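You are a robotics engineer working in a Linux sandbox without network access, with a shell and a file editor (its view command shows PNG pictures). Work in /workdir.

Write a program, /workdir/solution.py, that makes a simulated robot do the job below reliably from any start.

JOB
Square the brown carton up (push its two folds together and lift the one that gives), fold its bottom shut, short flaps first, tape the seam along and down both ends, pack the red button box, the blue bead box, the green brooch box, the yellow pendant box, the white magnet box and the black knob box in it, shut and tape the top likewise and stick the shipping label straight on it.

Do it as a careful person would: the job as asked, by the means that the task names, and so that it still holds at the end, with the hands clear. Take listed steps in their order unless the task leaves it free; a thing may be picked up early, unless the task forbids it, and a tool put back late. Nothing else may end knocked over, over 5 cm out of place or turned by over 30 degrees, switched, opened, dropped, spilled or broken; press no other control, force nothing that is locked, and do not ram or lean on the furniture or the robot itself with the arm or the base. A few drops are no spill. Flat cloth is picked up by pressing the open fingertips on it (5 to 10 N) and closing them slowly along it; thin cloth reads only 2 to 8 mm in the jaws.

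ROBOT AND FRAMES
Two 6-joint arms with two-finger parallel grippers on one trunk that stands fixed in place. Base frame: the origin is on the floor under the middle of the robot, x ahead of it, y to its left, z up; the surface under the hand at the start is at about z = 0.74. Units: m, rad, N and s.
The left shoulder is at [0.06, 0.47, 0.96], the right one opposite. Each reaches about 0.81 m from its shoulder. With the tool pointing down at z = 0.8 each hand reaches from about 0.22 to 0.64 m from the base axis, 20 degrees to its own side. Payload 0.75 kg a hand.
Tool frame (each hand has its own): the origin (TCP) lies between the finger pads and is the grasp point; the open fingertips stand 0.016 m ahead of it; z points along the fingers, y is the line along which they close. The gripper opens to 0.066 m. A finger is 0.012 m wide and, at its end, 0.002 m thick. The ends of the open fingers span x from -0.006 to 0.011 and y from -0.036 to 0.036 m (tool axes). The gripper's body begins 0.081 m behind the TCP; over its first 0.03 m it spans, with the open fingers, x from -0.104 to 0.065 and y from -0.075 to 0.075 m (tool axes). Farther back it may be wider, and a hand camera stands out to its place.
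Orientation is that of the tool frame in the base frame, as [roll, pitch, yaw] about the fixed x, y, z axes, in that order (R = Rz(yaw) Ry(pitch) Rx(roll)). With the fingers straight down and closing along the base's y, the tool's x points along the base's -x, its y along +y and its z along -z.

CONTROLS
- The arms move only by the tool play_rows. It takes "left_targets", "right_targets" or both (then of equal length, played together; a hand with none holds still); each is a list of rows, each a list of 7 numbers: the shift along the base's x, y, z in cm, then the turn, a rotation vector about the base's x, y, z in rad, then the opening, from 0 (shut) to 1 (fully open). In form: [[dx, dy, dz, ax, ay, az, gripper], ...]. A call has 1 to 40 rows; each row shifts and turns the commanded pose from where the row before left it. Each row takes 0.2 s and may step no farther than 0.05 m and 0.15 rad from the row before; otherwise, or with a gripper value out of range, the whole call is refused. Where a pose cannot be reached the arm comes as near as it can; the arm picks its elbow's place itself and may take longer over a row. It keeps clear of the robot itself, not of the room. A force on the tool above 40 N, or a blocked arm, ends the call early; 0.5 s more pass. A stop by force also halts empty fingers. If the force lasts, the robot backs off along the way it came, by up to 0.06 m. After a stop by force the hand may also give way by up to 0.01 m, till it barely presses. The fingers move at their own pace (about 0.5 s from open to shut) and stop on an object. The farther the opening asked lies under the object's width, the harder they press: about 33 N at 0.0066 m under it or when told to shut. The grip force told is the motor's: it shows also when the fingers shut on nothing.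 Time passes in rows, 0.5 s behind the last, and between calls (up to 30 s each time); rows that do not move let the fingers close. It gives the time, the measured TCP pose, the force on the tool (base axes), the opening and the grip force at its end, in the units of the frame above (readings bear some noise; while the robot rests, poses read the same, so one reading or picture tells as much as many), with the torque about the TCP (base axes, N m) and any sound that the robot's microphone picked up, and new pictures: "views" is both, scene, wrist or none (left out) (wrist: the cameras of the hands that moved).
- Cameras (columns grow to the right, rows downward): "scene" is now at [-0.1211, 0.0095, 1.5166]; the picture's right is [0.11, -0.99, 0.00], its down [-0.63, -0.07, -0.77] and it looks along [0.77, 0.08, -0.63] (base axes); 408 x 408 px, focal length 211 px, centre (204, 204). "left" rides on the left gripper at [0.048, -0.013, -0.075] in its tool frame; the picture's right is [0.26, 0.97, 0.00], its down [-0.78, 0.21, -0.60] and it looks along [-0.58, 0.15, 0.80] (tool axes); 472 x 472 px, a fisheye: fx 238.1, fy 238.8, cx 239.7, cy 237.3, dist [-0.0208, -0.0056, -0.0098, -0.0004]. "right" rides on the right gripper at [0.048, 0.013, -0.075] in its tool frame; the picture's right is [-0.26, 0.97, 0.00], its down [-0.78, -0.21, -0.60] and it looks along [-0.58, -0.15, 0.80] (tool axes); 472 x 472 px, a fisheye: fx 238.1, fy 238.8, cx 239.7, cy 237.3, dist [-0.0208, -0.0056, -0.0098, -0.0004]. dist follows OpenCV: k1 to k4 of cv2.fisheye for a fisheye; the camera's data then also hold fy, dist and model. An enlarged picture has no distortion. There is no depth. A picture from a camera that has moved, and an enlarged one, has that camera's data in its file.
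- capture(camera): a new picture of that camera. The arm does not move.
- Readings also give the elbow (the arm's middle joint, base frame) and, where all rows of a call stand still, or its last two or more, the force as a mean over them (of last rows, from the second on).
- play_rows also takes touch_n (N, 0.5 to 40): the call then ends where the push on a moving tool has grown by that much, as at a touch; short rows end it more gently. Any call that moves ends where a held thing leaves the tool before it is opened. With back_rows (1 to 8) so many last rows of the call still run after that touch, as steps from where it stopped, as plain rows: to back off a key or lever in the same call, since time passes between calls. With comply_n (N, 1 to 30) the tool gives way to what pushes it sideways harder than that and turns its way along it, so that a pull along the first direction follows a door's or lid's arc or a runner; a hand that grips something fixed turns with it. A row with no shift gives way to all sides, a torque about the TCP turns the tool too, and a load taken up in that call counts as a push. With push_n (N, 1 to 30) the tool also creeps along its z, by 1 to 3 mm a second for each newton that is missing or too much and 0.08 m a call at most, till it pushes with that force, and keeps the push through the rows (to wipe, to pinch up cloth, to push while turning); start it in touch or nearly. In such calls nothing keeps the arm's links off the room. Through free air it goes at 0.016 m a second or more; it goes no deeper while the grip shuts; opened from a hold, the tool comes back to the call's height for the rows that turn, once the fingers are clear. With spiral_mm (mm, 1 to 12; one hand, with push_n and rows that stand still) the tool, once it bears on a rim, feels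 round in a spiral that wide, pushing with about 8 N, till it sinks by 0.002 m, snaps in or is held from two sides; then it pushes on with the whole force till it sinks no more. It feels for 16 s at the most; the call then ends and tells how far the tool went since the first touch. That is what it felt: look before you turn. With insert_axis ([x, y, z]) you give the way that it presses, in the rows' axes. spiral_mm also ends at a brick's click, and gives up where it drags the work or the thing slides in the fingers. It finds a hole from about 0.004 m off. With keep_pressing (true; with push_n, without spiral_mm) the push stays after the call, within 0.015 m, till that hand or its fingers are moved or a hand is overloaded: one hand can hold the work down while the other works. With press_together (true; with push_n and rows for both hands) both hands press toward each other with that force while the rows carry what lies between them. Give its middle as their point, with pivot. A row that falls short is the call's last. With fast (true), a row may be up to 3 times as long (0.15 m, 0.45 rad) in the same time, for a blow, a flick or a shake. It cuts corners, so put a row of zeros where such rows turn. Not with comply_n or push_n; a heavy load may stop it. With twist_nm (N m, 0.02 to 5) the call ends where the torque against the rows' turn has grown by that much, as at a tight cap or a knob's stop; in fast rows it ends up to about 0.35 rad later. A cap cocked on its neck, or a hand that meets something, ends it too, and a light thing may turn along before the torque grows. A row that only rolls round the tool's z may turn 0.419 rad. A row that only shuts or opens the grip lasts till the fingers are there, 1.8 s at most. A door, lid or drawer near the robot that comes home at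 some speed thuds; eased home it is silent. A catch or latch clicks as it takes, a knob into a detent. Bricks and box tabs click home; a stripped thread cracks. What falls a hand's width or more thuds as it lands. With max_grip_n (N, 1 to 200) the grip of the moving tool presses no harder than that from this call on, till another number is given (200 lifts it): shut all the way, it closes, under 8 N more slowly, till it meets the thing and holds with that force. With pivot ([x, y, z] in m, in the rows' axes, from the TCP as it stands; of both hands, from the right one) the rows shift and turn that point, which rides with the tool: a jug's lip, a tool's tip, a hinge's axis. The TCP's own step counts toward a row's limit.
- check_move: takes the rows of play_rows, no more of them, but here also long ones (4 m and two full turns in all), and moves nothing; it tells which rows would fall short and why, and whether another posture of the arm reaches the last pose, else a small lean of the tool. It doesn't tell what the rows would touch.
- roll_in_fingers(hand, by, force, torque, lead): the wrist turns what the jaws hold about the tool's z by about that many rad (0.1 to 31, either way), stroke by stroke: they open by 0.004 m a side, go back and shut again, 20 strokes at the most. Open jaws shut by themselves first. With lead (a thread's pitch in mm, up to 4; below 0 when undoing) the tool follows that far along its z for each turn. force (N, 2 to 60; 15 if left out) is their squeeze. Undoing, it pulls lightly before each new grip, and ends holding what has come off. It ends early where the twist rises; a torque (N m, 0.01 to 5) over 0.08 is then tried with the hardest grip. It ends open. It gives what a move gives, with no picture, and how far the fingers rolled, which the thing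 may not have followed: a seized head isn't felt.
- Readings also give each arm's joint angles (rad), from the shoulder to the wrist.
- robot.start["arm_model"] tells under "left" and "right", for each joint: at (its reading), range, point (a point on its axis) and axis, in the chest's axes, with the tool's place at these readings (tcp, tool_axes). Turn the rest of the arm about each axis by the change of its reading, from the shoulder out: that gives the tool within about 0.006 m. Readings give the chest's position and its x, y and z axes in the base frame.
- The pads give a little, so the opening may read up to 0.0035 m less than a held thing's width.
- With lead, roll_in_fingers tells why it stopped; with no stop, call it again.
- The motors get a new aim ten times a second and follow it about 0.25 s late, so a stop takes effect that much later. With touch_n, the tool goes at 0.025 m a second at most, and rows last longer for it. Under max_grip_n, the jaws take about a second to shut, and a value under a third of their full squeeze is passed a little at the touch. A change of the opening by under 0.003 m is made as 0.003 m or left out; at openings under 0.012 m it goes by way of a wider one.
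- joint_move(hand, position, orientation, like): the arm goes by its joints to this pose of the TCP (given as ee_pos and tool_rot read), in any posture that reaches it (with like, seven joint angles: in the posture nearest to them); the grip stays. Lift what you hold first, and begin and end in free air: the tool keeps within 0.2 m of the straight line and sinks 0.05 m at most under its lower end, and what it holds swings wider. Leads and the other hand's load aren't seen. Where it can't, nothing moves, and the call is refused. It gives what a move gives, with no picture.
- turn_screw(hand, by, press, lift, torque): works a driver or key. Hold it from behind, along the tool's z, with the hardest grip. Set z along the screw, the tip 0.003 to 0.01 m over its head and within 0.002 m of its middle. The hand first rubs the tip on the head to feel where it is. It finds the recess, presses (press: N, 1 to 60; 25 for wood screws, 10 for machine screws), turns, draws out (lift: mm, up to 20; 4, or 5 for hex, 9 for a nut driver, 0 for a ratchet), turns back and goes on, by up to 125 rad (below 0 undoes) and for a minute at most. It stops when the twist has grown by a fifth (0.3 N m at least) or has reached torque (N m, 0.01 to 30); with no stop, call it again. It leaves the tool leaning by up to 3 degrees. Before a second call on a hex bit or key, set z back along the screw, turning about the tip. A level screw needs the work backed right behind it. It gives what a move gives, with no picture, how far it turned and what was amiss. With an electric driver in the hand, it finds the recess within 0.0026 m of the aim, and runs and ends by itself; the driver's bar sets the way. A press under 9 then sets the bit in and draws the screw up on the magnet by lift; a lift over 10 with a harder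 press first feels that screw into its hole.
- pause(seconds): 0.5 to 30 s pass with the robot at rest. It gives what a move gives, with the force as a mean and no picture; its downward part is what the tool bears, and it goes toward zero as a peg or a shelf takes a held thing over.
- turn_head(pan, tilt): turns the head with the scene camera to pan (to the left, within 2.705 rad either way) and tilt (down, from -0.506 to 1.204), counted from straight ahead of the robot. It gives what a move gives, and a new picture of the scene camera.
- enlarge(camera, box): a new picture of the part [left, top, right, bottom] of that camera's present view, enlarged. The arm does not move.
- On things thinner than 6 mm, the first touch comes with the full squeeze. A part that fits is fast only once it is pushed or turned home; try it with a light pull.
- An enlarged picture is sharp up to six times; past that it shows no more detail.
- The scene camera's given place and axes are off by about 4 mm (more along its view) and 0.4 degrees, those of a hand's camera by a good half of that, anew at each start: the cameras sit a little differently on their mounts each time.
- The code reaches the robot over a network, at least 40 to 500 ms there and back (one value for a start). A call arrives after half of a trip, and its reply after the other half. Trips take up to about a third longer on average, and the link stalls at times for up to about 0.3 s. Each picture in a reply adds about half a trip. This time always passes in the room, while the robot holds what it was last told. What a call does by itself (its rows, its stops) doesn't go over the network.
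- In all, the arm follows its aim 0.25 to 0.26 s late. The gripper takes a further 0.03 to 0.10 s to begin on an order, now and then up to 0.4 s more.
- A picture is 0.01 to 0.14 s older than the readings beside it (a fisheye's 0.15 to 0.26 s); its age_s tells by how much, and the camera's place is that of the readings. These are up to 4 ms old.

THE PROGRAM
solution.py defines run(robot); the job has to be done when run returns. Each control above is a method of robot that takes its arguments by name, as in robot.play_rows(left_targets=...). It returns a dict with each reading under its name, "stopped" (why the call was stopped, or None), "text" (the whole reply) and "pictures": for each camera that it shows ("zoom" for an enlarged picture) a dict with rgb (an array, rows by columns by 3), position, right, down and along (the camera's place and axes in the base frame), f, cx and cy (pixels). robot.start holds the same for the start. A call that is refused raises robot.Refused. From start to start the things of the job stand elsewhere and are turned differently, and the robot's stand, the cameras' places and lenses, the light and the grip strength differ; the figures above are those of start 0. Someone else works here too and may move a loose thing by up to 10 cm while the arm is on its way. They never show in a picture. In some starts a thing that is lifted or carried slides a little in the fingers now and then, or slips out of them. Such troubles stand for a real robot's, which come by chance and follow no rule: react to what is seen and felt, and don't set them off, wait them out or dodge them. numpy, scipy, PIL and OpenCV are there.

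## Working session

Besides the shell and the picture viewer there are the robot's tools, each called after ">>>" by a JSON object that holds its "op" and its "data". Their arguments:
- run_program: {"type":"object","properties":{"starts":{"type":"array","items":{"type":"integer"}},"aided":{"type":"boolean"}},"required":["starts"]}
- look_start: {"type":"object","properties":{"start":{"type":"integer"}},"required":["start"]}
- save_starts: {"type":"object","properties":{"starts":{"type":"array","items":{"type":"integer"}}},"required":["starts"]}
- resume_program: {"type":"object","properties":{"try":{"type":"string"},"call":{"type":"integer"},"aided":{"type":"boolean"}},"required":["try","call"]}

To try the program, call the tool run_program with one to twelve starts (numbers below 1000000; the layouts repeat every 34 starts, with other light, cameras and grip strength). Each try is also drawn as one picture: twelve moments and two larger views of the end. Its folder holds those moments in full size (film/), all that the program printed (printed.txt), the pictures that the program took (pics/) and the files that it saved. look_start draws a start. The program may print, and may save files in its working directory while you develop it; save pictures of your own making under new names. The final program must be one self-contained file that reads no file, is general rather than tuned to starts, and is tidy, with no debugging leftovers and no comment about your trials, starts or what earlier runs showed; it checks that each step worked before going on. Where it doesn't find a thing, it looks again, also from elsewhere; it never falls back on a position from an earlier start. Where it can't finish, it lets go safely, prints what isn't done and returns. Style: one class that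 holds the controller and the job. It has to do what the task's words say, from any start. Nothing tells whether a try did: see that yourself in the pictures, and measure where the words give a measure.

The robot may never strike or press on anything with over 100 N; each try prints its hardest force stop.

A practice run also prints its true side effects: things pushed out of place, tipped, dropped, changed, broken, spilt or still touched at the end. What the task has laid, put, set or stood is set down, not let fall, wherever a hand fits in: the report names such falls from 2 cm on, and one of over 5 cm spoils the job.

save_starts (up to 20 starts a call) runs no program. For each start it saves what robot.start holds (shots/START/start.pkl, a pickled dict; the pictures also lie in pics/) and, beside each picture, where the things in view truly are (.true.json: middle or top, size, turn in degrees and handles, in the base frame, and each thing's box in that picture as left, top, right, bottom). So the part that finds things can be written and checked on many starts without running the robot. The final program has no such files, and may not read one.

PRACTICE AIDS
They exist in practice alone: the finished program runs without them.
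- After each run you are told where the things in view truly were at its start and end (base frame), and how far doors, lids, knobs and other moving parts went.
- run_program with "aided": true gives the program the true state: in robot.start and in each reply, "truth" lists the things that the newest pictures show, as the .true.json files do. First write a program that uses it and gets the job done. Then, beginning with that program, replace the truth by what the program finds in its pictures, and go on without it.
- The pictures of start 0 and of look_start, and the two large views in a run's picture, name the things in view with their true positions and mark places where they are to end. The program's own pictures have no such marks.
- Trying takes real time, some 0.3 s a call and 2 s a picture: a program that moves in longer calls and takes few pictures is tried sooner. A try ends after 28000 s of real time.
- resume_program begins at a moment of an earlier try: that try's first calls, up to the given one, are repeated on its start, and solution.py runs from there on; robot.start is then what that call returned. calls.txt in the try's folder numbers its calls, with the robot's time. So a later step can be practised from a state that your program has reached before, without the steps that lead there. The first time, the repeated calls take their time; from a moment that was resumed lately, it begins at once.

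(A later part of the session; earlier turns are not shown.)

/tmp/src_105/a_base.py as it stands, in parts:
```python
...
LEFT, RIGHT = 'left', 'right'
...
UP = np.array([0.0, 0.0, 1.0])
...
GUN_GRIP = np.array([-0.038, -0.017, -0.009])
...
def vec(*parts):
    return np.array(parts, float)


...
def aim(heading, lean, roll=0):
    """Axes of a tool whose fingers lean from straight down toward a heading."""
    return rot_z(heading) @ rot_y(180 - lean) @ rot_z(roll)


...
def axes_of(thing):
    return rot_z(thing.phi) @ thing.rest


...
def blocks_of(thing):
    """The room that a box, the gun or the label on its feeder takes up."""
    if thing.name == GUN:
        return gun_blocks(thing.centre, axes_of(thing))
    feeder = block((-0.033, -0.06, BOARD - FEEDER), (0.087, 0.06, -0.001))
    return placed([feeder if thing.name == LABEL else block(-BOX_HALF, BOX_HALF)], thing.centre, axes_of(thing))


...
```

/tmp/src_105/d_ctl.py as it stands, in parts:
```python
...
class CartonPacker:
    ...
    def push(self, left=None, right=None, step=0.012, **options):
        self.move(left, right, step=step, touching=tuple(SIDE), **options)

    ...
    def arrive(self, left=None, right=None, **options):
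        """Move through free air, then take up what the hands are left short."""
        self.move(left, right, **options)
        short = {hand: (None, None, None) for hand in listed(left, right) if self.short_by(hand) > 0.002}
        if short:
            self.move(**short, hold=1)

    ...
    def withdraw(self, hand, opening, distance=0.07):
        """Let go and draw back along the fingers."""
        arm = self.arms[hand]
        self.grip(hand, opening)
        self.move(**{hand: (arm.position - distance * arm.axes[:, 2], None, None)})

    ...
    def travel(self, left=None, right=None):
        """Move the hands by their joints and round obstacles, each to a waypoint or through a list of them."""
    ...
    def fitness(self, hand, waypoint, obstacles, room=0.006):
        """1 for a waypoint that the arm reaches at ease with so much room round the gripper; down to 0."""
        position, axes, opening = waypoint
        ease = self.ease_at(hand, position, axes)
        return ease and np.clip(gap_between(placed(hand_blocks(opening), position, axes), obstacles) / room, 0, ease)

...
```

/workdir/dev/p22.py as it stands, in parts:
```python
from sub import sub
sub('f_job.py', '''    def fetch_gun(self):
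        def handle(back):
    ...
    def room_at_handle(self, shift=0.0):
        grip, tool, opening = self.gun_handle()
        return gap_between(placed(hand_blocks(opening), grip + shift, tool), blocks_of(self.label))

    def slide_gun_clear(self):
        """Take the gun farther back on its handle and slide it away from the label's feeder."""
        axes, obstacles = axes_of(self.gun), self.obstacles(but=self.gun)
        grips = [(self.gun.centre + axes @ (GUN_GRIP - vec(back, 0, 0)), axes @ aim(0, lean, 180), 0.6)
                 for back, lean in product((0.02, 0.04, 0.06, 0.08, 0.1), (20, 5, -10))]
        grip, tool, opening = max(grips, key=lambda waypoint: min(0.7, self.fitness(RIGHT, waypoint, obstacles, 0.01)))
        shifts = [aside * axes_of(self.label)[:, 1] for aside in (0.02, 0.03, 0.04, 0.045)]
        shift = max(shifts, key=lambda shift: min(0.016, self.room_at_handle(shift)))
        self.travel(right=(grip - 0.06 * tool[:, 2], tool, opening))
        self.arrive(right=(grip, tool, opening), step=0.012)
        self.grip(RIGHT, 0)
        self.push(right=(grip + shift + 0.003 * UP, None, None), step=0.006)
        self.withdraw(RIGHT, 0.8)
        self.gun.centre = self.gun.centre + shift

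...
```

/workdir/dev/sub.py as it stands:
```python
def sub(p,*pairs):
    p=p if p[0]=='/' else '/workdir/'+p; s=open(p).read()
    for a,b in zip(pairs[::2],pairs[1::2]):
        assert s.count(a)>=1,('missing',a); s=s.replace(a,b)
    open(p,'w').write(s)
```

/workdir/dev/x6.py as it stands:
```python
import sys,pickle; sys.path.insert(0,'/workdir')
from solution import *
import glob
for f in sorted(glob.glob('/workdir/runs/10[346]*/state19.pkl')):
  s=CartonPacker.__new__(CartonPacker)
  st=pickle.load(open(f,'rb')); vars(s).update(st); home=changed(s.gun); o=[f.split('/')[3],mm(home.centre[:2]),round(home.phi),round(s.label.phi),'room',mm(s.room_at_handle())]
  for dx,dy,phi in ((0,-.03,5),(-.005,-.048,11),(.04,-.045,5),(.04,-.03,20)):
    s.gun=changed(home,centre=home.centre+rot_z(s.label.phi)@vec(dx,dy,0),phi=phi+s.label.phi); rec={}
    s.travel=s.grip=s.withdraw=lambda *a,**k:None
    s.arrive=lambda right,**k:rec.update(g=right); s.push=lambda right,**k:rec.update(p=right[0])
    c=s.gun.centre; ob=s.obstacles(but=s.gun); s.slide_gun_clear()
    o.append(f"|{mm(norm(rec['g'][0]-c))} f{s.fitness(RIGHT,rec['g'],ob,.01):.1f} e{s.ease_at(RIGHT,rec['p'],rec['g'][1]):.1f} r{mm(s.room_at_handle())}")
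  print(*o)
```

```bash
cd /workdir/dev && sed -i "s#'f_job.py'#'src/f_job.py'#" p22.py && python3 p22.py && cd .. && ./mk.sh "LIMIT=7200; TRIES=7" dev/t13.py && python3 dev/x6.py | tail -18
```

```text
104_start214 [ 444 -269] 2 1 room 23 |80 f1.0 e1.0 r20 |80 f0.7 e1.0 r13 |120 f1.0 e1.0 r5 |139 f0.2 e0.3 r-1
104_start217 [ 405 -328] -4 -4 room 25 |80 f1.0 e1.0 r21 |100 f0.7 e1.0 r14 |120 f1.0 e1.0 r6 |120 f0.1 e0.1 r0
104_start221 [ 436 -212] 0 0 room 22 |80 f0.9 e1.0 r19 |80 f1.0 e1.0 r12 |120 f0.8 e1.0 r5 |139 f0.7 e1.0 r-5
104_start222 [ 437 -381] -2 5 room 23 |139 f0.3 e0.0 r25 |80 f0.9 e0.4 r8 |139 f0.7 e0.0 r14 |139 f0.9 e1.0 r4
104_start223 [ 439 -195] -1 -2 room 22 |80 f1.0 e1.0 r19 |80 f0.7 e1.0 r13 |120 f0.9 e1.0 r6 |139 f1.0 e1.0 r-7
104_start225 [ 425 -290] 0 0 room 23 |80 f1.0 e1.0 r20 |80 f0.9 e1.0 r13 |120 f1.0 e1.0 r5 |139 f0.0 e0.2 r-1
104_start227 [ 478 -214] 0 0 room 24 |80 f0.9 e1.0 r20 |80 f1.0 e1.0 r13 |120 f0.8 e1.0 r5 |139 f0.5 e0.7 r-5
104_start229 [ 440 -321] 2 2 room 25 |80 f0.8 e1.0 r22 |80 f0.1 e0.3 r15 |139 f0.4 e1.0 r8 |139 f1.0 e0.0 r4
104_start230 [ 448 -331] -3 -4 room 24 |80 f1.0 e1.0 r21 |139 f0.3 e1.0 r14 |120 f1.0 e1.0 r5 |139 f0.4 e0.0 r3
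104_start231 [ 442 -166] 2 2 room 25 |80 f1.0 e1.0 r21 |80 f0.8 e1.0 r13 |120 f0.9 e1.0 r0 |139 f0.5 e0.7 r-5
104_start232 [ 433 -196] 1 1 room 22 |80 f0.9 e1.0 r19 |80 f1.0 e1.0 r12 |120 f0.8 e1.0 r6 |139 f1.0 e1.0 r-5
104_start233 [ 526 -282] -6 -6 room 22 |80 f0.9 e1.0 r19 |80 f1.0 e1.0 r12 |120 f0.8 e1.0 r5 |61 f0.0 e0.4 r-2
106_start141 [ 426 -329] 0 0 room 23 |80 f1.0 e1.0 r20 |80 f0.0 e0.2 r14 |139 f0.6 e1.0 r7 |139 f1.0 e0.0 r3
106_start171 [ 440 -324] 4 4 room 22 |139 f0.8 e1.0 r19 |80 f0.1 e0.2 r13 |120 f0.2 e0.4 r9 |139 f1.0 e0.8 r5
106_start175 [ 428 -329] 1 0 room 23 |80 f1.0 e1.0 r20 |80 f0.0 e0.2 r13 |139 f0.6 e1.0 r7 |139 f1.0 e0.2 r5
106_start239 [ 439 -325] 4 4 room 22 |139 f0.7 e1.0 r19 |80 f0.1 e0.2 r12 |100 f0.2 e0.4 r9 |139 f1.0 e0.8 r5
106_start240 [ 408 -331] 2 2 room 22 |80 f1.0 e1.0 r19 |80 f0.1 e0.2 r12 |139 f0.6 e1.0 r7 |139 f1.0 e0.3 r4
106_start243 [ 437 -330] -1 0 room 22 |100 f1.0 e1.0 r17 |80 f0.1 e0.3 r11 |139 f0.5 e1.0 r3 |139 f0.3 e0.2 r1
```

```bash
cd /workdir/dev && cat > p23.py <<'E'
from sub import sub
sub('src/f_job.py', '''        axes, obstacles = axes_of(self.gun), self.obstacles(but=self.gun)
        grips = [(self.gun.centre + axes @ (GUN_GRIP - vec(back, 0, 0)), axes @ aim(0, lean, 180), 0.6)
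                 for back, lean in product((0.02, 0.04, 0.06, 0.08, 0.1), (20, 5, -10))]
        grip, tool, opening = max(grips, key=lambda waypoint: min(0.7, self.fitness(RIGHT, waypoint, obstacles, 0.01)))
        shifts = [aside * axes_of(self.label)[:, 1] for aside in (0.02, 0.03, 0.04, 0.045)]
        shift = max(shifts, key=lambda shift: min(0.016, self.room_at_handle(shift)))
        self.travel(right=(grip - 0.06 * tool[:, 2], tool, opening))
        self.arrive(right=(grip, tool, opening), step=0.012)
        self.grip(RIGHT, 0)
        self.push(right=(grip + shift + 0.003 * UP, None, None), step=0.006)
        self.withdraw(RIGHT, 0.8)
''', '''        def fitness(grip, tool):
            return min(0.6, *(self.fitness(RIGHT, (grip + t * shift - back * tool[:, 2], tool, 0.6), obstacles, 0.01)
                              for t, back in product((0, 0.5, 1), (0, 0.05))))

        axes, obstacles = axes_of(self.gun), self.obstacles(but=self.gun) + blocks_of(self.gun)[1:]
        shift = max((aside * axes_of(self.label)[:, 1] for aside in (0.02, 0.03, 0.04, 0.045)),
                    key=lambda option: min(0.016, self.room_at_handle(option)))
        grips = [(self.gun.centre + axes @ (GUN_GRIP - vec(behind, 0, 0)), axes @ aim(0, lean, flip))
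                 for behind, lean, flip in product((0.02, 0.04, 0.06, 0.08, 0.1), (20, 45, -5, -25), (180, 0))]
        grip, tool = max(grips, key=lambda option: fitness(*option))
        self.travel(right=(grip - 0.05 * tool[:, 2], tool, 0.6))
        self.arrive(right=(grip, tool, 0.6), step=0.012)
        self.grip(RIGHT, 0)
        self.push(right=(grip + shift + 0.003 * UP, None, None), step=0.006)
        self.withdraw(RIGHT, 0.8, 0.05)
''')
E
python3 p23.py && cd .. && ./mk.sh "LIMIT=7200; TRIES=7" dev/t13.py && sed -i "s/ r{mm(s.room_at_handle())}/ l{np.degrees(np.arcsin(rec['g'][1][0,2])):.0f}/" dev/x6.py && time python3 dev/x6.py | tail -18 | cut -d'|' -f2- | head -12
```

```text
100 f1.0 e1.0 l-5 |100 f1.0 e1.0 l-5 |139 f1.0 e1.0 l-5 |139 f0.3 e1.0 l-5
80 f0.7 e1.0 l-5 |100 f1.0 e1.0 l-5 |120 f0.7 e1.0 l-5 |139 f0.5 e1.0 l-5
61 f1.0 e1.0 l45 |100 f1.0 e1.0 l-5 |120 f0.8 e1.0 l20 |139 f0.3 e0.5 l19
100 f1.0 e1.0 l-5 |100 f1.0 e1.0 l-5 |139 f1.0 e1.0 l-5 |139 f0.6 e0.5 l18
61 f1.0 e1.0 l45 |80 f0.7 e1.0 l20 |120 f0.9 e1.0 l20 |139 f0.6 e1.0 l-5
100 f1.0 e1.0 l-5 |100 f1.0 e1.0 l-5 |139 f1.0 e1.0 l-5 |139 f0.4 e1.0 l-5
61 f1.0 e1.0 l45 |80 f0.7 e0.9 l20 |120 f0.8 e1.0 l20 |139 f0.5 e0.7 l19
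100 f1.0 e1.0 l-5 |100 f1.0 e1.0 l-5 |139 f1.0 e1.0 l-5 |139 f0.4 e1.0 l-5
80 f0.6 e1.0 l-5 |100 f1.0 e1.0 l-5 |120 f0.6 e1.0 l-5 |139 f0.5 e1.0 l-5
80 f1.0 e1.0 l20 |80 f0.8 e1.0 l19 |120 f0.9 e1.0 l20 |139 f0.5 e0.7 l18
61 f1.0 e1.0 l45 |80 f0.6 e0.9 l20 |120 f0.8 e1.0 l20 |139 f0.5 e1.0 l-5
61 f1.0 e1.0 l45 |80 f0.7 e0.9 l20 |120 f0.8 e1.0 l20 |139 f0.5 e0.7 l19
real	0m9.674s
user	0m9.708s
sys	0m0.115s
```

>>> {"op": "run_program", "data": {"starts": [214,217,222,227,231,232,171,224,226,243], "aided": true}}

```text
start 214: the program ran to its end; ended at 625 s after 264 calls; force stops 7, the hardest at 59 N; side effects: tape gun is still touched; picture: runs/107_start214/film.png
truly, at the start (base frame, m): brown carton middle [0.434, 0.072, 0.742], turned -94.0 degrees; red button box middle [0.337, 0.368, 0.769], turned -85.0 degrees; brown carton inside top [0.392, 0.075, 0.818], turned -94.0 degrees; blue bead box middle [0.34, 0.274, 0.769], turned -92.0 degrees; green brooch box middle [0.427, 0.371, 0.769], turned -87.0 degrees; yellow pendant box middle [0.43, 0.277, 0.769], turned -85.0 degrees; white magnet box middle [0.517, 0.374, 0.769], turned -92.0 degrees; black knob box middle [0.52, 0.28, 0.769], turned -87.0 degrees; shipping label middle [0.449, -0.414, 0.827], turned -88.0 degrees; brown carton back bottom flap middle [0.338, -0.071, 0.751], turned to 0.0 degrees (shut 90.0, open 0.0); brown carton front bottom flap middle [0.348, 0.078, 0.742], turned to 0.0 degrees (shut 90.0, open 0.0); brown carton back wall middle [0.424, -0.077, 0.751], turned to 178.0 degrees (shut 90.0, open 0.0); brown carton left bottom flap middle [0.354, 0.108, 0.748], turned to 0.0 degrees (shut 90.0, open 0.0); brown carton left wall middle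 [0.436, 0.102, 0.748], turned to 2.0 degrees (shut 90.0, open 0.0); brown carton back top flap middle [0.51, -0.083, 0.751], turned to 0.0 degrees (shut 90.0, open 0.0); order board middle [0.429, 0.324, 0.746], turned -88.0 degrees
truly, at the end (base frame, m): brown carton middle [0.357, -0.075, 0.864], turned -27.0 degrees; red button box middle [0.337, 0.368, 0.769], turned -85.0 degrees; brown carton inside top [0.393, -0.007, 0.906], turned -27.0 degrees; blue bead box middle [0.34, 0.274, 0.769], turned -92.0 degrees; green brooch box middle [0.427, 0.371, 0.769], turned -87.0 degrees; yellow pendant box middle [0.43, 0.277, 0.769], turned -85.0 degrees; white magnet box middle [0.517, 0.374, 0.769], turned -92.0 degrees; black knob box middle [0.52, 0.28, 0.769], turned -87.0 degrees; shipping label middle [0.45, -0.417, 0.827], turned -88.0 degrees; red tape gun middle [0.507, -0.211, 1.071], turned 58.0 degrees; brown carton right bottom flap middle [0.456, -0.038, 0.908], turned to 90.0 degrees (shut 90.0, open 0.0); order board middle [0.429, 0.324, 0.746], turned -88.0 degrees; brown carton back wall middle [0.432, 0.06, 0.864], turned to 91.7 degrees (shut 90.0, open 0.0); brown carton back bottom flap middle [0.414, 0.026, 0.912], turned to 90.3 degrees (shut 90.0, open 0.0); brown carton front bottom flap middle [0.375, -0.041, 0.912], turned to 90.3 degrees (shut 90.0, open 0.0); brown carton left bottom flap middle [0.333, 0.023, 0.908], turned to 90.0 degrees (shut 90.0, open 0.0)
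truly, parts that move: brown carton back bottom flap turns from 90 (shut) to 0 (open) degrees: 0 at the start, -1.6 to 90.3 on the way, 90.3 at the end; brown carton front bottom flap turns from 90 (shut) to 0 (open) degrees: 0 at the start, -0.4 to 90.3 on the way, 90.3 at the end; brown carton back wall turns from 90 (shut) to 0 (open) degrees: 178 at the start, 45 to 178 on the way, 91.7 at the end; brown carton left bottom flap turns from 90 (shut) to 0 (open) degrees: 0 at the start, 0 to 105.1 on the way, 90 at the end; brown carton left wall turns from 90 (shut) to 0 (open) degrees: 2 at the start, 2 to 135 on the way, 88.3 at the end; brown carton back top flap turns from 90 (shut) to 0 (open) degrees: 0 at the start, -0.1 to 0.9 on the way, 0.9 at the end; brown carton left top flap turns from 90 (shut) to 0 (open) degrees: 0 at the start, 0 to 0 on the way, 0 at the end; brown carton front top flap turns from 90 (shut) to 0 (open) degrees: 0 at the start, 0 to 1.6 on the way, 1.6 at the end
t 59 N (the reading [ 0.4   0.29  2.31 -2.95  0.08 -0.2 ]
t415 RETRY stopped in row 2 (right hand): the force on the tool passed its limit at 59 N (the reading ['misplace:2290', 'return_gun:1641']
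t435 MISPLACE 2 [ 443 -269  781]
t448 STOP return_gun:1641/push stopped in row 2 (right hand): the force on the tool passed its limit at 54 N (the reading [ 0.4   0.29  2.32 -3.01  0.1  -0.15]
t448 RETRY stopped in row 2 (right hand): the force on the tool passed its limit at 54 N (the reading ['misplace:2290', 'return_gun:1641']
t467 MISPLACE 2 [ 443 -269  781]
t480 STOP return_gun:1641/push stopped in row 2 (right hand): the force on the tool passed its limit at 48 N (the reading [ 0.41  0.29  2.32 -2.93  0.09 -0.22]
t480 RETRY stopped in row 2 (right hand): the force on the tool passed its limit at 48 N (the reading ['misplace:2290', 'return_gun:1641']
t500 MISPLACE 2 [ 443 -269  781]
t513 STOP return_gun:1641/push stopped in row 2 (right hand): the force on the tool passed its limit at 56 N (the reading [ 0.41  0.3   2.32 -3.    0.1  -0.16]
t513 RETRY stopped in row 2 (right hand): the force on the tool passed its limit at 56 N (the reading ['misplace:2290', 'return_gun:1641']
t529 MISPLACE 2 [ 443 -269  781]
t542 STOP return_gun:1641/push stopped in row 3 (right hand): the force on the tool passed its limit at 45 N (the reading [ 0.42  0.29  2.32 -2.85  0.1  -0.31]
t542 RETRY stopped in row 3 (right hand): the force on the tool passed its limit at 45 N (the reading ['misplace:2290', 'return_gun:1641']
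t562 MISPLACE 2 [ 443 -269  781]
t575 STOP return_gun:1641/push stopped in row 2 (right hand): the force on the tool passed its limit at 49 N (the reading [ 0.4   0.29  2.32 -3.    0.1  -0.17]
t575 RETRY stopped in row 2 (right hand): the force on the tool passed its limit at 49 N (the reading ['misplace:2290', 'return_gun:1641']
t592 MISPLACE 2 [ 443 -269  781]
t605 STOP return_gun:1641/push stopped in row 2 (right hand): the force on the tool passed its limit at 43 N (the reading [ 0.41  0.3   2.31 -2.94  0.11 -0.2 ]
t605 RETRY stopped in row 2 (right hand): the force on the tool passed its limit at 43 N (the reading ['misplace:2290', 'return_gun:1641']
t625 FAILED 7 RuntimeError('stopped in row 2 (right hand): the force on the tool passed its limit at 43 N (the readings are from after the stop); the commanded pose is now the measured one') ['misplace:2290', 'return_gun:1641', 'push:900', 'move:897'] inv [395  -8] phi153 th88 f[90 90 90 90] tilt[0 0 0] age20

start 217: the program ran to its end; ended at 654 s after 289 calls; force stops 7, the hardest at 51 N; side effects: tape gun is still touched; picture: runs/107_start217/film.png
truly, at the start (base frame, m): brown carton middle [0.387, 0.061, 0.742], turned -72.0 degrees; red button box middle [0.388, 0.477, 0.769], turned -176.0 degrees; brown carton inside top [0.347, 0.048, 0.818], turned -72.0 degrees; blue bead box middle [0.294, 0.475, 0.769], turned 177.0 degrees; green brooch box middle [0.389, 0.387, 0.769], turned -178.0 degrees; yellow pendant box middle [0.295, 0.385, 0.769], turned -176.0 degrees; white magnet box middle [0.391, 0.297, 0.769], turned 177.0 degrees; black knob box middle [0.297, 0.295, 0.769], turned -178.0 degrees; shipping label middle [0.396, -0.475, 0.827], turned -94.0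 degrees; brown carton left bottom flap middle [0.299, 0.065, 0.748], turned to 0.0 degrees (shut 90.0, open 0.0); brown carton front bottom flap middle [0.305, 0.035, 0.742], turned to 0.0 degrees (shut 90.0, open 0.0); brown carton left wall middle [0.378, 0.09, 0.748], turned to 2.0 degrees (shut 90.0, open 0.0); brown carton back bottom flap middle [0.35, -0.108, 0.751], turned to 0.0 degrees (shut 90.0, open 0.0); brown carton back wall middle [0.432, -0.082, 0.751], turned to 178.0 degrees (shut 90.0, open 0.0); brown carton left top flap middle [0.457, 0.115, 0.748], turned to 0.0 degrees (shut 90.0, open 0.0); brown carton front top flap middle [0.469, 0.087, 0.742], turned to 0.0 degrees (shut 90.0, open 0.0)
truly, at the end (base frame, m): brown carton middle [0.358, -0.08, 0.864], turned -25.0 degrees; red button box middle [0.388, 0.477, 0.769], turned -176.0 degrees; brown carton inside top [0.39, -0.01, 0.906], turned -25.0 degrees; blue bead box middle [0.294, 0.475, 0.769], turned 177.0 degrees; green brooch box middle [0.389, 0.387, 0.769], turned -178.0 degrees; yellow pendant box middle [0.295, 0.385, 0.769], turned -176.0 degrees; white magnet box middle [0.391, 0.297, 0.769], turned 177.0 degrees; black knob box middle [0.297, 0.295, 0.769], turned -178.0 degrees; shipping label middle [0.397, -0.477, 0.827], turned -93.0 degrees; red tape gun middle [0.508, -0.284, 1.07], turned 55.0 degrees; brown carton back wall middle [0.425, 0.058, 0.864], turned to 91.6 degrees (shut 90.0, open 0.0); brown carton back bottom flap middle [0.41, 0.023, 0.912], turned to 90.3 degrees (shut 90.0, open 0.0); order board middle [0.342, 0.386, 0.746], turned -179.0 degrees; brown carton left bottom flap middle [0.329, 0.017, 0.908], turned to 90.0 degrees (shut 90.0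, open 0.0); brown carton left wall middle [0.295, 0.034, 0.864], turned to 88.4 degrees (shut 90.0, open 0.0); brown carton right bottom flap middle [0.454, -0.039, 0.908], turned to 90.0 degrees (shut 90.0, open 0.0)
truly, parts that move: brown carton left bottom flap turns from 90 (shut) to 0 (open) degrees: 0 at the start, 0 to 108.4 on the way, 90 at the end; brown carton front bottom flap turns from 90 (shut) to 0 (open) degrees: 0 at the start, -0.1 to 90.3 on the way, 90.3 at the end; brown carton left wall turns from 90 (shut) to 0 (open) degrees: 2 at the start, 2 to 135 on the way, 88.4 at the end; brown carton back bottom flap turns from 90 (shut) to 0 (open) degrees: 0 at the start, -1.6 to 90.3 on the way, 90.3 at the end; brown carton back wall turns from 90 (shut) to 0 (open) degrees: 178 at the start, 45 to 178 on the way, 91.6 at the end; brown carton left top flap turns from 90 (shut) to 0 (open) degrees: 0 at the start, 0 to 0.1 on the way, 0.1 at the end; brown carton front top flap turns from 90 (shut) to 0 (open) degrees: 0 at the start, 0 to 3.5 on the way, 1.2 at the end; brown carton back top flap turns from 90 (shut) to 0 (open) degrees: 0 at the start, 0 to 1.2 on the way, 1.2 at the end
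din [ 0.31  0.03  2.57 -1.65  0.08 -1.34]
t458 RETRY stopped in row 33 (right hand): the force on the tool passed its limit at 51 N (the readin ['misplace:2290', 'return_gun:1640']
t476 MISPLACE 1 [ 406 -329  781]
t488 STOP return_gun:1640/travel stopped in row 33 (right hand): the force on the tool passed its limit at 47 N (the readin [ 0.31  0.03  2.58 -1.87  0.09 -1.13]
t488 RETRY stopped in row 33 (right hand): the force on the tool passed its limit at 47 N (the readin ['misplace:2290', 'return_gun:1640']
t506 MISPLACE 1 [ 406 -329  781]
t518 STOP return_gun:1640/travel stopped in row 32 (right hand): the force on the tool passed its limit at 40 N (the readin [ 0.32  0.03  2.58 -1.75  0.08 -1.24]
t518 RETRY stopped in row 32 (right hand): the force on the tool passed its limit at 40 N (the readin ['misplace:2290', 'return_gun:1640']
t536 MISPLACE 1 [ 406 -329  781]
t547 STOP return_gun:1640/travel stopped in row 33 (right hand): the force on the tool passed its limit at 43 N (the readin [ 0.32  0.04  2.59 -1.92  0.1  -1.07]
t547 RETRY stopped in row 33 (right hand): the force on the tool passed its limit at 43 N (the readin ['misplace:2290', 'return_gun:1640']
t566 MISPLACE 1 [ 406 -329  781]
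t577 STOP return_gun:1640/travel stopped in row 32 (right hand): the force on the tool passed its limit at 43 N (the readin [ 0.31  0.02  2.58 -1.52  0.07 -1.47]
t577 RETRY stopped in row 32 (right hand): the force on the tool passed its limit at 43 N (the readin ['misplace:2290', 'return_gun:1640']
t595 MISPLACE 1 [ 406 -329  781]
t606 STOP return_gun:1640/travel stopped in row 32 (right hand): the force on the tool passed its limit at 46 N (the readin [ 0.31  0.03  2.58 -1.88  0.09 -1.12]
t606 RETRY stopped in row 32 (right hand): the force on the tool passed its limit at 46 N (the readin ['misplace:2290', 'return_gun:1640']
t625 MISPLACE 1 [ 406 -329  781]
t636 STOP return_gun:1640/travel stopped in row 33 (right hand): the force on the tool passed its limit at 42 N (the readin [ 0.32  0.03  2.58 -1.67  0.09 -1.32]
t636 RETRY stopped in row 33 (right hand): the force on the tool passed its limit at 42 N (the readin ['misplace:2290', 'return_gun:1640']
t654 FAILED 7 RuntimeError('stopped in row 33 (right hand): the force on the tool passed its limit at 42 N (the readings are from after the stop); the commanded pose is now the measured one') ['misplace:2290', 'return_gun:1640', 'travel:981', 'play:2134'] inv [392 -11] phi155 th88 f[90 90 90 90] tilt[1 1 0] age18

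start 222: the program ran to its end; ended at 747 s after 302 calls; force stops 7, the hardest at 58 N; side effects: tape gun is still touched; picture: runs/107_start222/film.png
truly, at the start (base frame, m): brown carton middle [0.39, -0.022, 0.742], turned -69.0 degrees; red button box middle [0.359, 0.305, 0.769], turned -88.0 degrees; brown carton inside top [0.351, -0.037, 0.818], turned -69.0 degrees; blue bead box middle [0.357, 0.211, 0.769], turned -95.0 degrees; green brooch box middle [0.449, 0.304, 0.769], turned -90.0 degrees; yellow pendant box middle [0.447, 0.21, 0.769], turned -88.0 degrees; white magnet box middle [0.538, 0.302, 0.769], turned -95.0 degrees; black knob box middle [0.537, 0.208, 0.769], turned -90.0 degrees; shipping label middle [0.449, -0.525, 0.827], turned -85.0 degrees; brown carton left bottom flap middle [0.302, -0.023, 0.748], turned to 0.0 degrees (shut 90.0, open 0.0); brown carton left wall middle [0.38, 0.006, 0.748], turned to 2.0 degrees (shut 90.0, open 0.0); brown carton front bottom flap middle [0.31, -0.053, 0.742], turned to 0.0 degrees (shut 90.0, open 0.0); brown carton back bottom flap middle [0.363, -0.193, 0.751], turned to 0.0 degrees (shut 90.0, open 0.0); brown carton back wall middle [0.443, -0.162, 0.751], turned to 178.0 degrees (shut 90.0, open 0.0); brown carton left top flap middle [0.457, 0.035, 0.748], turned to 0.0 degrees (shut 90.0, open 0.0); brown carton front top flap middle [0.471, 0.008, 0.742], turned to 0.0 degrees (shut 90.0, open 0.0)
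truly, at the end (base frame, m): brown carton middle [0.357, -0.074, 0.864], turned -28.0 degrees; red button box middle [0.359, 0.305, 0.769], turned -88.0 degrees; brown carton inside top [0.394, -0.007, 0.906], turned -28.0 degrees; blue bead box middle [0.357, 0.211, 0.769], turned -95.0 degrees; green brooch box middle [0.449, 0.304, 0.769], turned -90.0 degrees; yellow pendant box middle [0.447, 0.21, 0.769], turned -88.0 degrees; white magnet box middle [0.538, 0.302, 0.769], turned -95.0 degrees; black knob box middle [0.537, 0.208, 0.769], turned -90.0 degrees; shipping label middle [0.45, -0.526, 0.827], turned -85.0 degrees; red tape gun middle [0.502, -0.341, 1.075], turned 56.0 degrees; brown carton back wall middle [0.434, 0.059, 0.864], turned to 91.4 degrees (shut 90.0, open 0.0); order board middle [0.448, 0.257, 0.746], turned -91.0 degrees; brown carton back bottom flap middle [0.416, 0.025, 0.912], turned to 90.3 degrees (shut 90.0, open 0.0); brown carton left bottom flap middle [0.335, 0.024, 0.908], turned to 90.0 degrees (shut 90.0, open 0.0); brown carton left wall middle [0.302, 0.043, 0.864], turned to 88.6 degrees (shut 90.0, open 0.0); brown carton back top flap middle [0.434, 0.059, 0.778], turned to 0.7 degrees (shut 90.0, open 0.0)
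truly, parts that move: brown carton left bottom flap turns from 90 (shut) to 0 (open) degrees: 0 at the start, 0 to 108.9 on the way, 90 at the end; brown carton left wall turns from 90 (shut) to 0 (open) degrees: 2 at the start, 2 to 135 on the way, 88.6 at the end; brown carton front bottom flap turns from 90 (shut) to 0 (open) degrees: 0 at the start, 0 to 90.3 on the way, 90.2 at the end; brown carton back bottom flap turns from 90 (shut) to 0 (open) degrees: 0 at the start, -1.7 to 90.3 on the way, 90.3 at the end; brown carton back wall turns from 90 (shut) to 0 (open) degrees: 178 at the start, 45 to 178 on the way, 91.4 at the end; brown carton left top flap turns from 90 (shut) to 0 (open) degrees: 0 at the start, 0 to 0 on the way, 0 at the end; brown carton front top flap turns from 90 (shut) to 0 (open) degrees: 0 at the start, 0 to 1.5 on the way, 1.5 at the end; brown carton back top flap turns from 90 (shut) to 0 (open) degrees: 0 at the start, 0 to 1.2 on the way, 0.7 at the end
ing [-0.03  0.2   2.53  2.26  0.26  0.5 ]
t506 RETRY stopped in row 2 (right hand): the force on the tool passed its limit at 58 N (the reading ['misplace:2290', 'return_gun:1641']
t526 MISPLACE 0 [ 437 -381  781]
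t543 STOP return_gun:1640/travel stopped in row 23 (right hand): the force on the tool passed its limit at 46 N (the readin [-0.04  0.19  2.54  2.24  0.25  0.51]
t543 RETRY stopped in row 23 (right hand): the force on the tool passed its limit at 46 N (the readin ['misplace:2290', 'return_gun:1640']
t562 MISPLACE 0 [ 437 -381  781]
t580 STOP return_gun:1640/travel stopped in row 23 (right hand): the force on the tool passed its limit at 41 N (the readin [-0.03  0.2   2.54  2.3   0.26  0.45]
t580 RETRY stopped in row 23 (right hand): the force on the tool passed its limit at 41 N (the readin ['misplace:2290', 'return_gun:1640']
t599 MISPLACE 0 [ 437 -381  781]
t617 STOP return_gun:1640/travel stopped in row 23 (right hand): the force on the tool passed its limit at 46 N (the readin [-0.03  0.19  2.54  2.3   0.25  0.46]
t617 RETRY stopped in row 23 (right hand): the force on the tool passed its limit at 46 N (the readin ['misplace:2290', 'return_gun:1640']
t636 MISPLACE 0 [ 437 -381  781]
t654 STOP return_gun:1640/travel stopped in row 23 (right hand): the force on the tool passed its limit at 47 N (the readin [-0.04  0.19  2.54  2.22  0.25  0.53]
t654 RETRY stopped in row 23 (right hand): the force on the tool passed its limit at 47 N (the readin ['misplace:2290', 'return_gun:1640']
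t673 MISPLACE 0 [ 437 -381  781]
t691 STOP return_gun:1640/travel stopped in row 23 (right hand): the force on the tool passed its limit at 45 N (the readin [-0.04  0.19  2.54  2.28  0.25  0.47]
t691 RETRY stopped in row 23 (right hand): the force on the tool passed its limit at 45 N (the readin ['misplace:2290', 'return_gun:1640']
t710 MISPLACE 0 [ 437 -381  781]
t728 STOP return_gun:1640/travel stopped in row 23 (right hand): the force on the tool passed its limit at 42 N (the readin [-0.03  0.19  2.55  2.29  0.24  0.46]
t728 RETRY stopped in row 23 (right hand): the force on the tool passed its limit at 42 N (the readin ['misplace:2290', 'return_gun:1640']
t747 FAILED 7 RuntimeError('stopped in row 23 (right hand): the force on the tool passed its limit at 42 N (the readings are from after the stop); the commanded pose is now the measured one') ['misplace:2290', 'return_gun:1640', 'travel:981', 'play:2134'] inv [396  -8] phi151 th89 f[90 90 90 90] tilt[1 1 0] age19

start 227: the program ran to its end; ended at 601 s after 275 calls; force stops 7, the hardest at 71 N; side effects: tape gun is still touched; picture: runs/107_start227/film.png
truly, at the start (base frame, m): brown carton middle [0.401, 0.131, 0.742], turned -103.0 degrees; red button box middle [0.363, 0.422, 0.769], turned -84.0 degrees; brown carton inside top [0.36, 0.141, 0.818], turned -103.0 degrees; blue bead box middle [0.368, 0.328, 0.769], turned -91.0 degrees; green brooch box middle [0.453, 0.427, 0.769], turned -86.0 degrees; yellow pendant box middle [0.458, 0.333, 0.769], turned -84.0 degrees; white magnet box middle [0.543, 0.432, 0.769], turned -91.0 degrees; black knob box middle [0.548, 0.338, 0.769], turned -86.0 degrees; shipping label middle [0.469, -0.362, 0.827], turned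 -90.0 degrees; brown carton back bottom flap middle [0.283, 0.005, 0.751], turned to 0.0 degrees (shut 90.0, open 0.0); brown carton back wall middle [0.367, -0.015, 0.751], turned to 178.0 degrees (shut 90.0, open 0.0); brown carton front bottom flap middle [0.317, 0.151, 0.742], turned to 0.0 degrees (shut 90.0, open 0.0); brown carton left bottom flap middle [0.328, 0.179, 0.748], turned to 0.0 degrees (shut 90.0, open 0.0); brown carton left wall middle [0.408, 0.16, 0.748], turned to 2.0 degrees (shut 90.0, open 0.0); brown carton back top flap middle [0.451, -0.035, 0.751], turned to 0.0 degrees (shut 90.0, open 0.0); brown carton front top flap middle [0.485, 0.111, 0.742], turned to 0.0 degrees (shut 90.0, open 0.0)
truly, at the end (base frame, m): brown carton middle [0.349, -0.076, 0.864], turned -28.0 degrees; red button box middle [0.363, 0.422, 0.769], turned -84.0 degrees; brown carton inside top [0.384, -0.008, 0.906], turned -28.0 degrees; blue bead box middle [0.368, 0.328, 0.769], turned -91.0 degrees; green brooch box middle [0.453, 0.427, 0.769], turned -86.0 degrees; yellow pendant box middle [0.458, 0.333, 0.769], turned -84.0 degrees; white magnet box middle [0.543, 0.432, 0.769], turned -91.0 degrees; black knob box middle [0.548, 0.338, 0.769], turned -86.0 degrees; shipping label middle [0.47, -0.362, 0.827], turned -90.0 degrees; red tape gun middle [0.495, -0.214, 1.067], turned 57.0 degrees; brown carton right bottom flap middle [0.446, -0.04, 0.908], turned to 90.0 degrees (shut 90.0, open 0.0); brown carton back wall middle [0.422, 0.059, 0.864], turned to 90.9 degrees (shut 90.0, open 0.0); brown carton back bottom flap middle [0.404, 0.026, 0.912], turned to 90.3 degrees (shut 90.0, open 0.0); brown carton front bottom flap middle [0.366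, -0.042, 0.912], turned to 90.3 degrees (shut 90.0, open 0.0); brown carton left bottom flap middle [0.324, 0.023, 0.908], turned to 90.0 degrees (shut 90.0, open 0.0); brown carton right wall middle [0.48, -0.058, 0.864], turned to 89.1 degrees (shut 90.0, open 0.0)
truly, parts that move: brown carton back bottom flap turns from 90 (shut) to 0 (open) degrees: 0 at the start, -1.6 to 90.3 on the way, 90.3 at the end; brown carton back wall turns from 90 (shut) to 0 (open) degrees: 178 at the start, 45 to 178 on the way, 90.9 at the end; brown carton front bottom flap turns from 90 (shut) to 0 (open) degrees: 0 at the start, 0 to 90.3 on the way, 90.3 at the end; brown carton left bottom flap turns from 90 (shut) to 0 (open) degrees: 0 at the start, 0 to 108.8 on the way, 90 at the end; brown carton left wall turns from 90 (shut) to 0 (open) degrees: 2 at the start, 2 to 135 on the way, 89.1 at the end; brown carton back top flap turns from 90 (shut) to 0 (open) degrees: 0 at the start, 0 to 3 on the way, 3 at the end; brown carton front top flap turns from 90 (shut) to 0 (open) degrees: 0 at the start, 0 to 1.3 on the way, 1.3 at the end; brown carton left top flap turns from 90 (shut) to 0 (open) degrees: 0 at the start, 0 to 0 on the way, 0 at the end
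din [ 0.54  0.26  2.18 -1.17  0.31 -1.73]
t414 RETRY stopped in row 36 (right hand): the force on the tool passed its limit at 49 N (the readin ['misplace:2290', 'return_gun:1640']
t432 MISPLACE 0 [ 478 -215  781]
t443 STOP return_gun:1640/travel stopped in row 36 (right hand): the force on the tool passed its limit at 52 N (the readin [ 0.54  0.26  2.19 -1.27  0.3  -1.62]
t443 RETRY stopped in row 36 (right hand): the force on the tool passed its limit at 52 N (the readin ['misplace:2290', 'return_gun:1640']
t460 MISPLACE 0 [ 478 -215  781]
t471 STOP return_gun:1640/travel stopped in row 36 (right hand): the force on the tool passed its limit at 62 N (the readin [ 0.55  0.26  2.18 -1.23  0.32 -1.67]
t471 RETRY stopped in row 36 (right hand): the force on the tool passed its limit at 62 N (the readin ['misplace:2290', 'return_gun:1640']
t488 MISPLACE 0 [ 478 -215  781]
t499 STOP return_gun:1640/travel stopped in row 36 (right hand): the force on the tool passed its limit at 51 N (the readin [ 0.54  0.26  2.19 -1.23  0.3  -1.66]
t499 RETRY stopped in row 36 (right hand): the force on the tool passed its limit at 51 N (the readin ['misplace:2290', 'return_gun:1640']
t516 MISPLACE 0 [ 478 -215  781]
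t528 STOP return_gun:1640/travel stopped in row 36 (right hand): the force on the tool passed its limit at 71 N (the readin [ 0.54  0.26  2.19 -1.2   0.29 -1.72]
t528 RETRY stopped in row 36 (right hand): the force on the tool passed its limit at 71 N (the readin ['misplace:2290', 'return_gun:1640']
t544 MISPLACE 0 [ 478 -215  781]
t556 STOP return_gun:1640/travel stopped in row 36 (right hand): the force on the tool passed its limit at 50 N (the readin [ 0.53  0.26  2.18 -1.24  0.3  -1.66]
t556 RETRY stopped in row 36 (right hand): the force on the tool passed its limit at 50 N (the readin ['misplace:2290', 'return_gun:1640']
t573 MISPLACE 0 [ 478 -215  781]
t584 STOP return_gun:1640/travel stopped in row 36 (right hand): the force on the tool passed its limit at 49 N (the readin [ 0.54  0.26  2.19 -1.22  0.31 -1.67]
t584 RETRY stopped in row 36 (right hand): the force on the tool passed its limit at 49 N (the readin ['misplace:2290', 'return_gun:1640']
t601 FAILED 7 RuntimeError('stopped in row 36 (right hand): the force on the tool passed its limit at 49 N (the readings are from after the stop); the commanded pose is now the measured one') ['misplace:2290', 'return_gun:1640', 'travel:981', 'play:2134'] inv [385  -8] phi152 th89 f[90 90 90 90] tilt[1 1 0] age17

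start 231: the program ran to its end; ended at 994 s after 449 calls; force stops 7, the hardest at 58 N; side effects: tape gun is still touched; picture: runs/107_start231/film.png
truly, at the start (base frame, m): red button box middle [0.358, 0.467, 0.769], turned -83.0 degrees; brown carton inside top [0.377, 0.174, 0.818], turned -82.0 degrees; blue bead box middle [0.365, 0.373, 0.769], turned -90.0 degrees; green brooch box middle [0.448, 0.473, 0.769], turned -85.0 degrees; yellow pendant box middle [0.455, 0.379, 0.769], turned -83.0 degrees; white magnet box middle [0.538, 0.479, 0.769], turned -90.0 degrees; black knob box middle [0.544, 0.386, 0.769], turned -85.0 degrees; shipping label middle [0.433, -0.317, 0.827], turned -88.0 degrees; brown carton back bottom flap middle [0.353, 0.019, 0.751], turned to 0.0 degrees (shut 90.0, open 0.0); brown carton back wall middle [0.439, 0.031, 0.751], turned to 178.0 degrees (shut 90.0, open 0.0); brown carton front bottom flap middle [0.334, 0.168, 0.742], turned to 0.0 degrees (shut 90.0, open 0.0); brown carton left bottom flap middle [0.333, 0.198, 0.748], turned to 0.0 degrees (shut 90.0, open 0.0); red tape gun middle [0.431, -0.169, 0.781], turned 2.0 degrees; brown carton left wall middle [0.415, 0.209, 0.748], turned to 2.0 degrees (shut 90.0, open 0.0); brown carton back top flap middle [0.524, 0.042, 0.751], turned to 0.0 degrees (shut 90.0, open 0.0); brown carton front top flap middle [0.505, 0.19, 0.742], turned to 0.0 degrees (shut 90.0, open 0.0)
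truly, at the end (base frame, m): brown carton middle [0.36, -0.056, 0.864], turned -26.0 degrees; red button box middle [0.358, 0.467, 0.769], turned -83.0 degrees; brown carton inside top [0.393, 0.013, 0.906], turned -26.0 degrees; blue bead box middle [0.365, 0.373, 0.769], turned -90.0 degrees; green brooch box middle [0.448, 0.473, 0.769], turned -85.0 degrees; yellow pendant box middle [0.455, 0.379, 0.769], turned -83.0 degrees; white magnet box middle [0.538, 0.479, 0.769], turned -90.0 degrees; black knob box middle [0.544, 0.386, 0.769], turned -85.0 degrees; shipping label middle [0.433, -0.318, 0.827], turned -88.0 degrees; red tape gun middle [0.506, -0.167, 1.058], turned 54.0 degrees; brown carton right bottom flap middle [0.458, -0.017, 0.908], turned to 90.0 degrees (shut 90.0, open 0.0); brown carton back wall middle [0.431, 0.08, 0.864], turned to 91.8 degrees (shut 90.0, open 0.0); brown carton back bottom flap middle [0.414, 0.046, 0.912], turned to 90.3 degrees (shut 90.0, open 0.0); brown carton left bottom flap middle [0.333, 0.042, 0.908], turned to 90.0 degrees (shut 90.0, open 0.0); brown carton front bottom flap middle [0.376, -0.021, 0.912], turned to 90.3 degrees (shut 90.0, open 0.0); brown carton left wall middle [0.3, 0.06, 0.864], turned to 88.2 degrees (shut 90.0, open 0.0)
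truly, parts that move: brown carton back bottom flap turns from 90 (shut) to 0 (open) degrees: 0 at the start, -1.6 to 90.3 on the way, 90.3 at the end; brown carton back wall turns from 90 (shut) to 0 (open) degrees: 178 at the start, 45 to 178 on the way, 91.8 at the end; brown carton front bottom flap turns from 90 (shut) to 0 (open) degrees: 0 at the start, -0.8 to 90.3 on the way, 90.3 at the end; brown carton left bottom flap turns from 90 (shut) to 0 (open) degrees: 0 at the start, 0 to 112.1 on the way, 90 at the end; brown carton left wall turns from 90 (shut) to 0 (open) degrees: 2 at the start, 2 to 135 on the way, 88.2 at the end; brown carton back top flap turns from 90 (shut) to 0 (open) degrees: 0 at the start, -0.2 to 0.5 on the way, 0.1 at the end; brown carton front top flap turns from 90 (shut) to 0 (open) degrees: 0 at the start, -0.7 to 1.3 on the way, 0.9 at the end; brown carton left top flap turns from 90 (shut) to 0 (open) degrees: 0 at the start, 0 to 0.1 on the way, 0.1 at the end
t 47 N (the reading [ 0.67  0.37  2.16 -1.79  0.19 -1.12]
t796 RETRY stopped in row 2 (right hand): the force on the tool passed its limit at 47 N (the reading ['misplace:2290', 'return_gun:1641']
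t815 MISPLACE 2 [ 432 -168  781]
t827 STOP return_gun:1641/push stopped in row 3 (right hand): the force on the tool passed its limit at 51 N (the reading [ 0.68  0.37  2.16 -1.65  0.2  -1.26]
t827 RETRY stopped in row 3 (right hand): the force on the tool passed its limit at 51 N (the reading ['misplace:2290', 'return_gun:1641']
t844 MISPLACE 2 [ 432 -168  781]
t856 STOP return_gun:1641/push stopped in row 3 (right hand): the force on the tool passed its limit at 50 N (the reading [ 0.67  0.37  2.16 -1.74  0.2  -1.17]
t856 RETRY stopped in row 3 (right hand): the force on the tool passed its limit at 50 N (the reading ['misplace:2290', 'return_gun:1641']
t874 MISPLACE 2 [ 432 -168  781]
t886 STOP return_gun:1641/push stopped in row 3 (right hand): the force on the tool passed its limit at 56 N (the reading [ 0.68  0.37  2.15 -1.73  0.2  -1.18]
t886 RETRY stopped in row 3 (right hand): the force on the tool passed its limit at 56 N (the reading ['misplace:2290', 'return_gun:1641']
t904 MISPLACE 2 [ 432 -168  781]
t916 STOP return_gun:1641/push stopped in row 3 (right hand): the force on the tool passed its limit at 49 N (the reading [ 0.68  0.36  2.17 -1.74  0.2  -1.17]
t916 RETRY stopped in row 3 (right hand): the force on the tool passed its limit at 49 N (the reading ['misplace:2290', 'return_gun:1641']
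t934 MISPLACE 2 [ 432 -168  781]
t946 STOP return_gun:1641/push stopped in row 2 (right hand): the force on the tool passed its limit at 57 N (the reading [ 0.67  0.37  2.15 -1.69  0.2  -1.23]
t946 RETRY stopped in row 2 (right hand): the force on the tool passed its limit at 57 N (the reading ['misplace:2290', 'return_gun:1641']
t964 MISPLACE 2 [ 432 -168  781]
t976 STOP return_gun:1641/push stopped in row 2 (right hand): the force on the tool passed its limit at 58 N (the reading [ 0.67  0.37  2.15 -1.7   0.2  -1.22]
t976 RETRY stopped in row 2 (right hand): the force on the tool passed its limit at 58 N (the reading ['misplace:2290', 'return_gun:1641']
t994 FAILED 7 RuntimeError('stopped in row 2 (right hand): the force on the tool passed its limit at 58 N (the readings are from after the stop); the commanded pose is now the measured one') ['misplace:2290', 'return_gun:1641', 'push:900', 'move:897'] inv [395  12] phi154 th88 f[90 90 90 90] tilt[1 1 0] age18

start 232: the program ran to its end; ended at 662 s after 263 calls; force stops 0; side effects: none; picture: runs/107_start232/film.png
truly, at the start (base frame, m): brown carton middle [0.439, 0.154, 0.742], turned -80.0 degrees; red button box middle [0.372, 0.448, 0.769], turned -87.0 degrees; brown carton inside top [0.397, 0.147, 0.818], turned -80.0 degrees; blue bead box middle [0.372, 0.354, 0.769], turned -94.0 degrees; green brooch box middle [0.462, 0.448, 0.769], turned -89.0 degrees; yellow pendant box middle [0.462, 0.354, 0.769], turned -87.0 degrees; white magnet box middle [0.552, 0.447, 0.769], turned -94.0 degrees; black knob box middle [0.552, 0.353, 0.769], turned -89.0 degrees; shipping label middle [0.436, -0.341, 0.827], turned -89.0 degrees; brown carton back bottom flap middle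 [0.381, -0.009, 0.751], turned to 0.0 degrees (shut 90.0, open 0.0); brown carton front bottom flap middle [0.354, 0.139, 0.742], turned to 0.0 degrees (shut 90.0, open 0.0); brown carton left bottom flap middle [0.352, 0.169, 0.748], turned to 0.0 degrees (shut 90.0, open 0.0); brown carton back wall middle [0.466, 0.007, 0.751], turned to 178.0 degrees (shut 90.0, open 0.0); brown carton left wall middle [0.433, 0.184, 0.748], turned to 2.0 degrees (shut 90.0, open 0.0); brown carton back top flap middle [0.551, 0.022, 0.751], turned to 0.0 degrees (shut 90.0, open 0.0); order board middle [0.462, 0.401, 0.746], turned -90.0 degrees
truly, at the end (base frame, m): brown carton middle [0.356, -0.062, 0.864], turned -26.0 degrees; red button box middle [0.372, 0.448, 0.769], turned -87.0 degrees; brown carton inside top [0.39, 0.007, 0.906], turned -26.0 degrees; blue bead box middle [0.371, 0.355, 0.769], turned -94.0 degrees; green brooch box middle [0.462, 0.448, 0.769], turned -89.0 degrees; yellow pendant box middle [0.461, 0.354, 0.769], turned -87.0 degrees; white magnet box middle [0.552, 0.448, 0.769], turned -94.0 degrees; black knob box middle [0.551, 0.354, 0.769], turned -89.0 degrees; shipping label middle [0.438, -0.345, 0.827], turned -86.0 degrees; red tape gun middle [0.44, -0.238, 0.781], turned 12.0 degrees; tape board middle [0.44, -0.269, 0.746], turned -89.0 degrees; label feeder middle [0.464, -0.344, 0.789], turned -87.0 degrees; brown carton back bottom flap middle [0.411, 0.04, 0.912], turned to 90.3 degrees (shut 90.0, open 0.0); brown carton back wall middle [0.428, 0.074, 0.864], turned to 91.6 degrees (shut 90.0, open 0.0); brown carton left bottom flap middle [0.33, 0.036, 0.908], turned to 90.0 degrees (shut 90.0, open 0.0); brown carton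 right bottom flap middle [0.454, -0.023, 0.908], turned to 90.0 degrees (shut 90.0, open 0.0)
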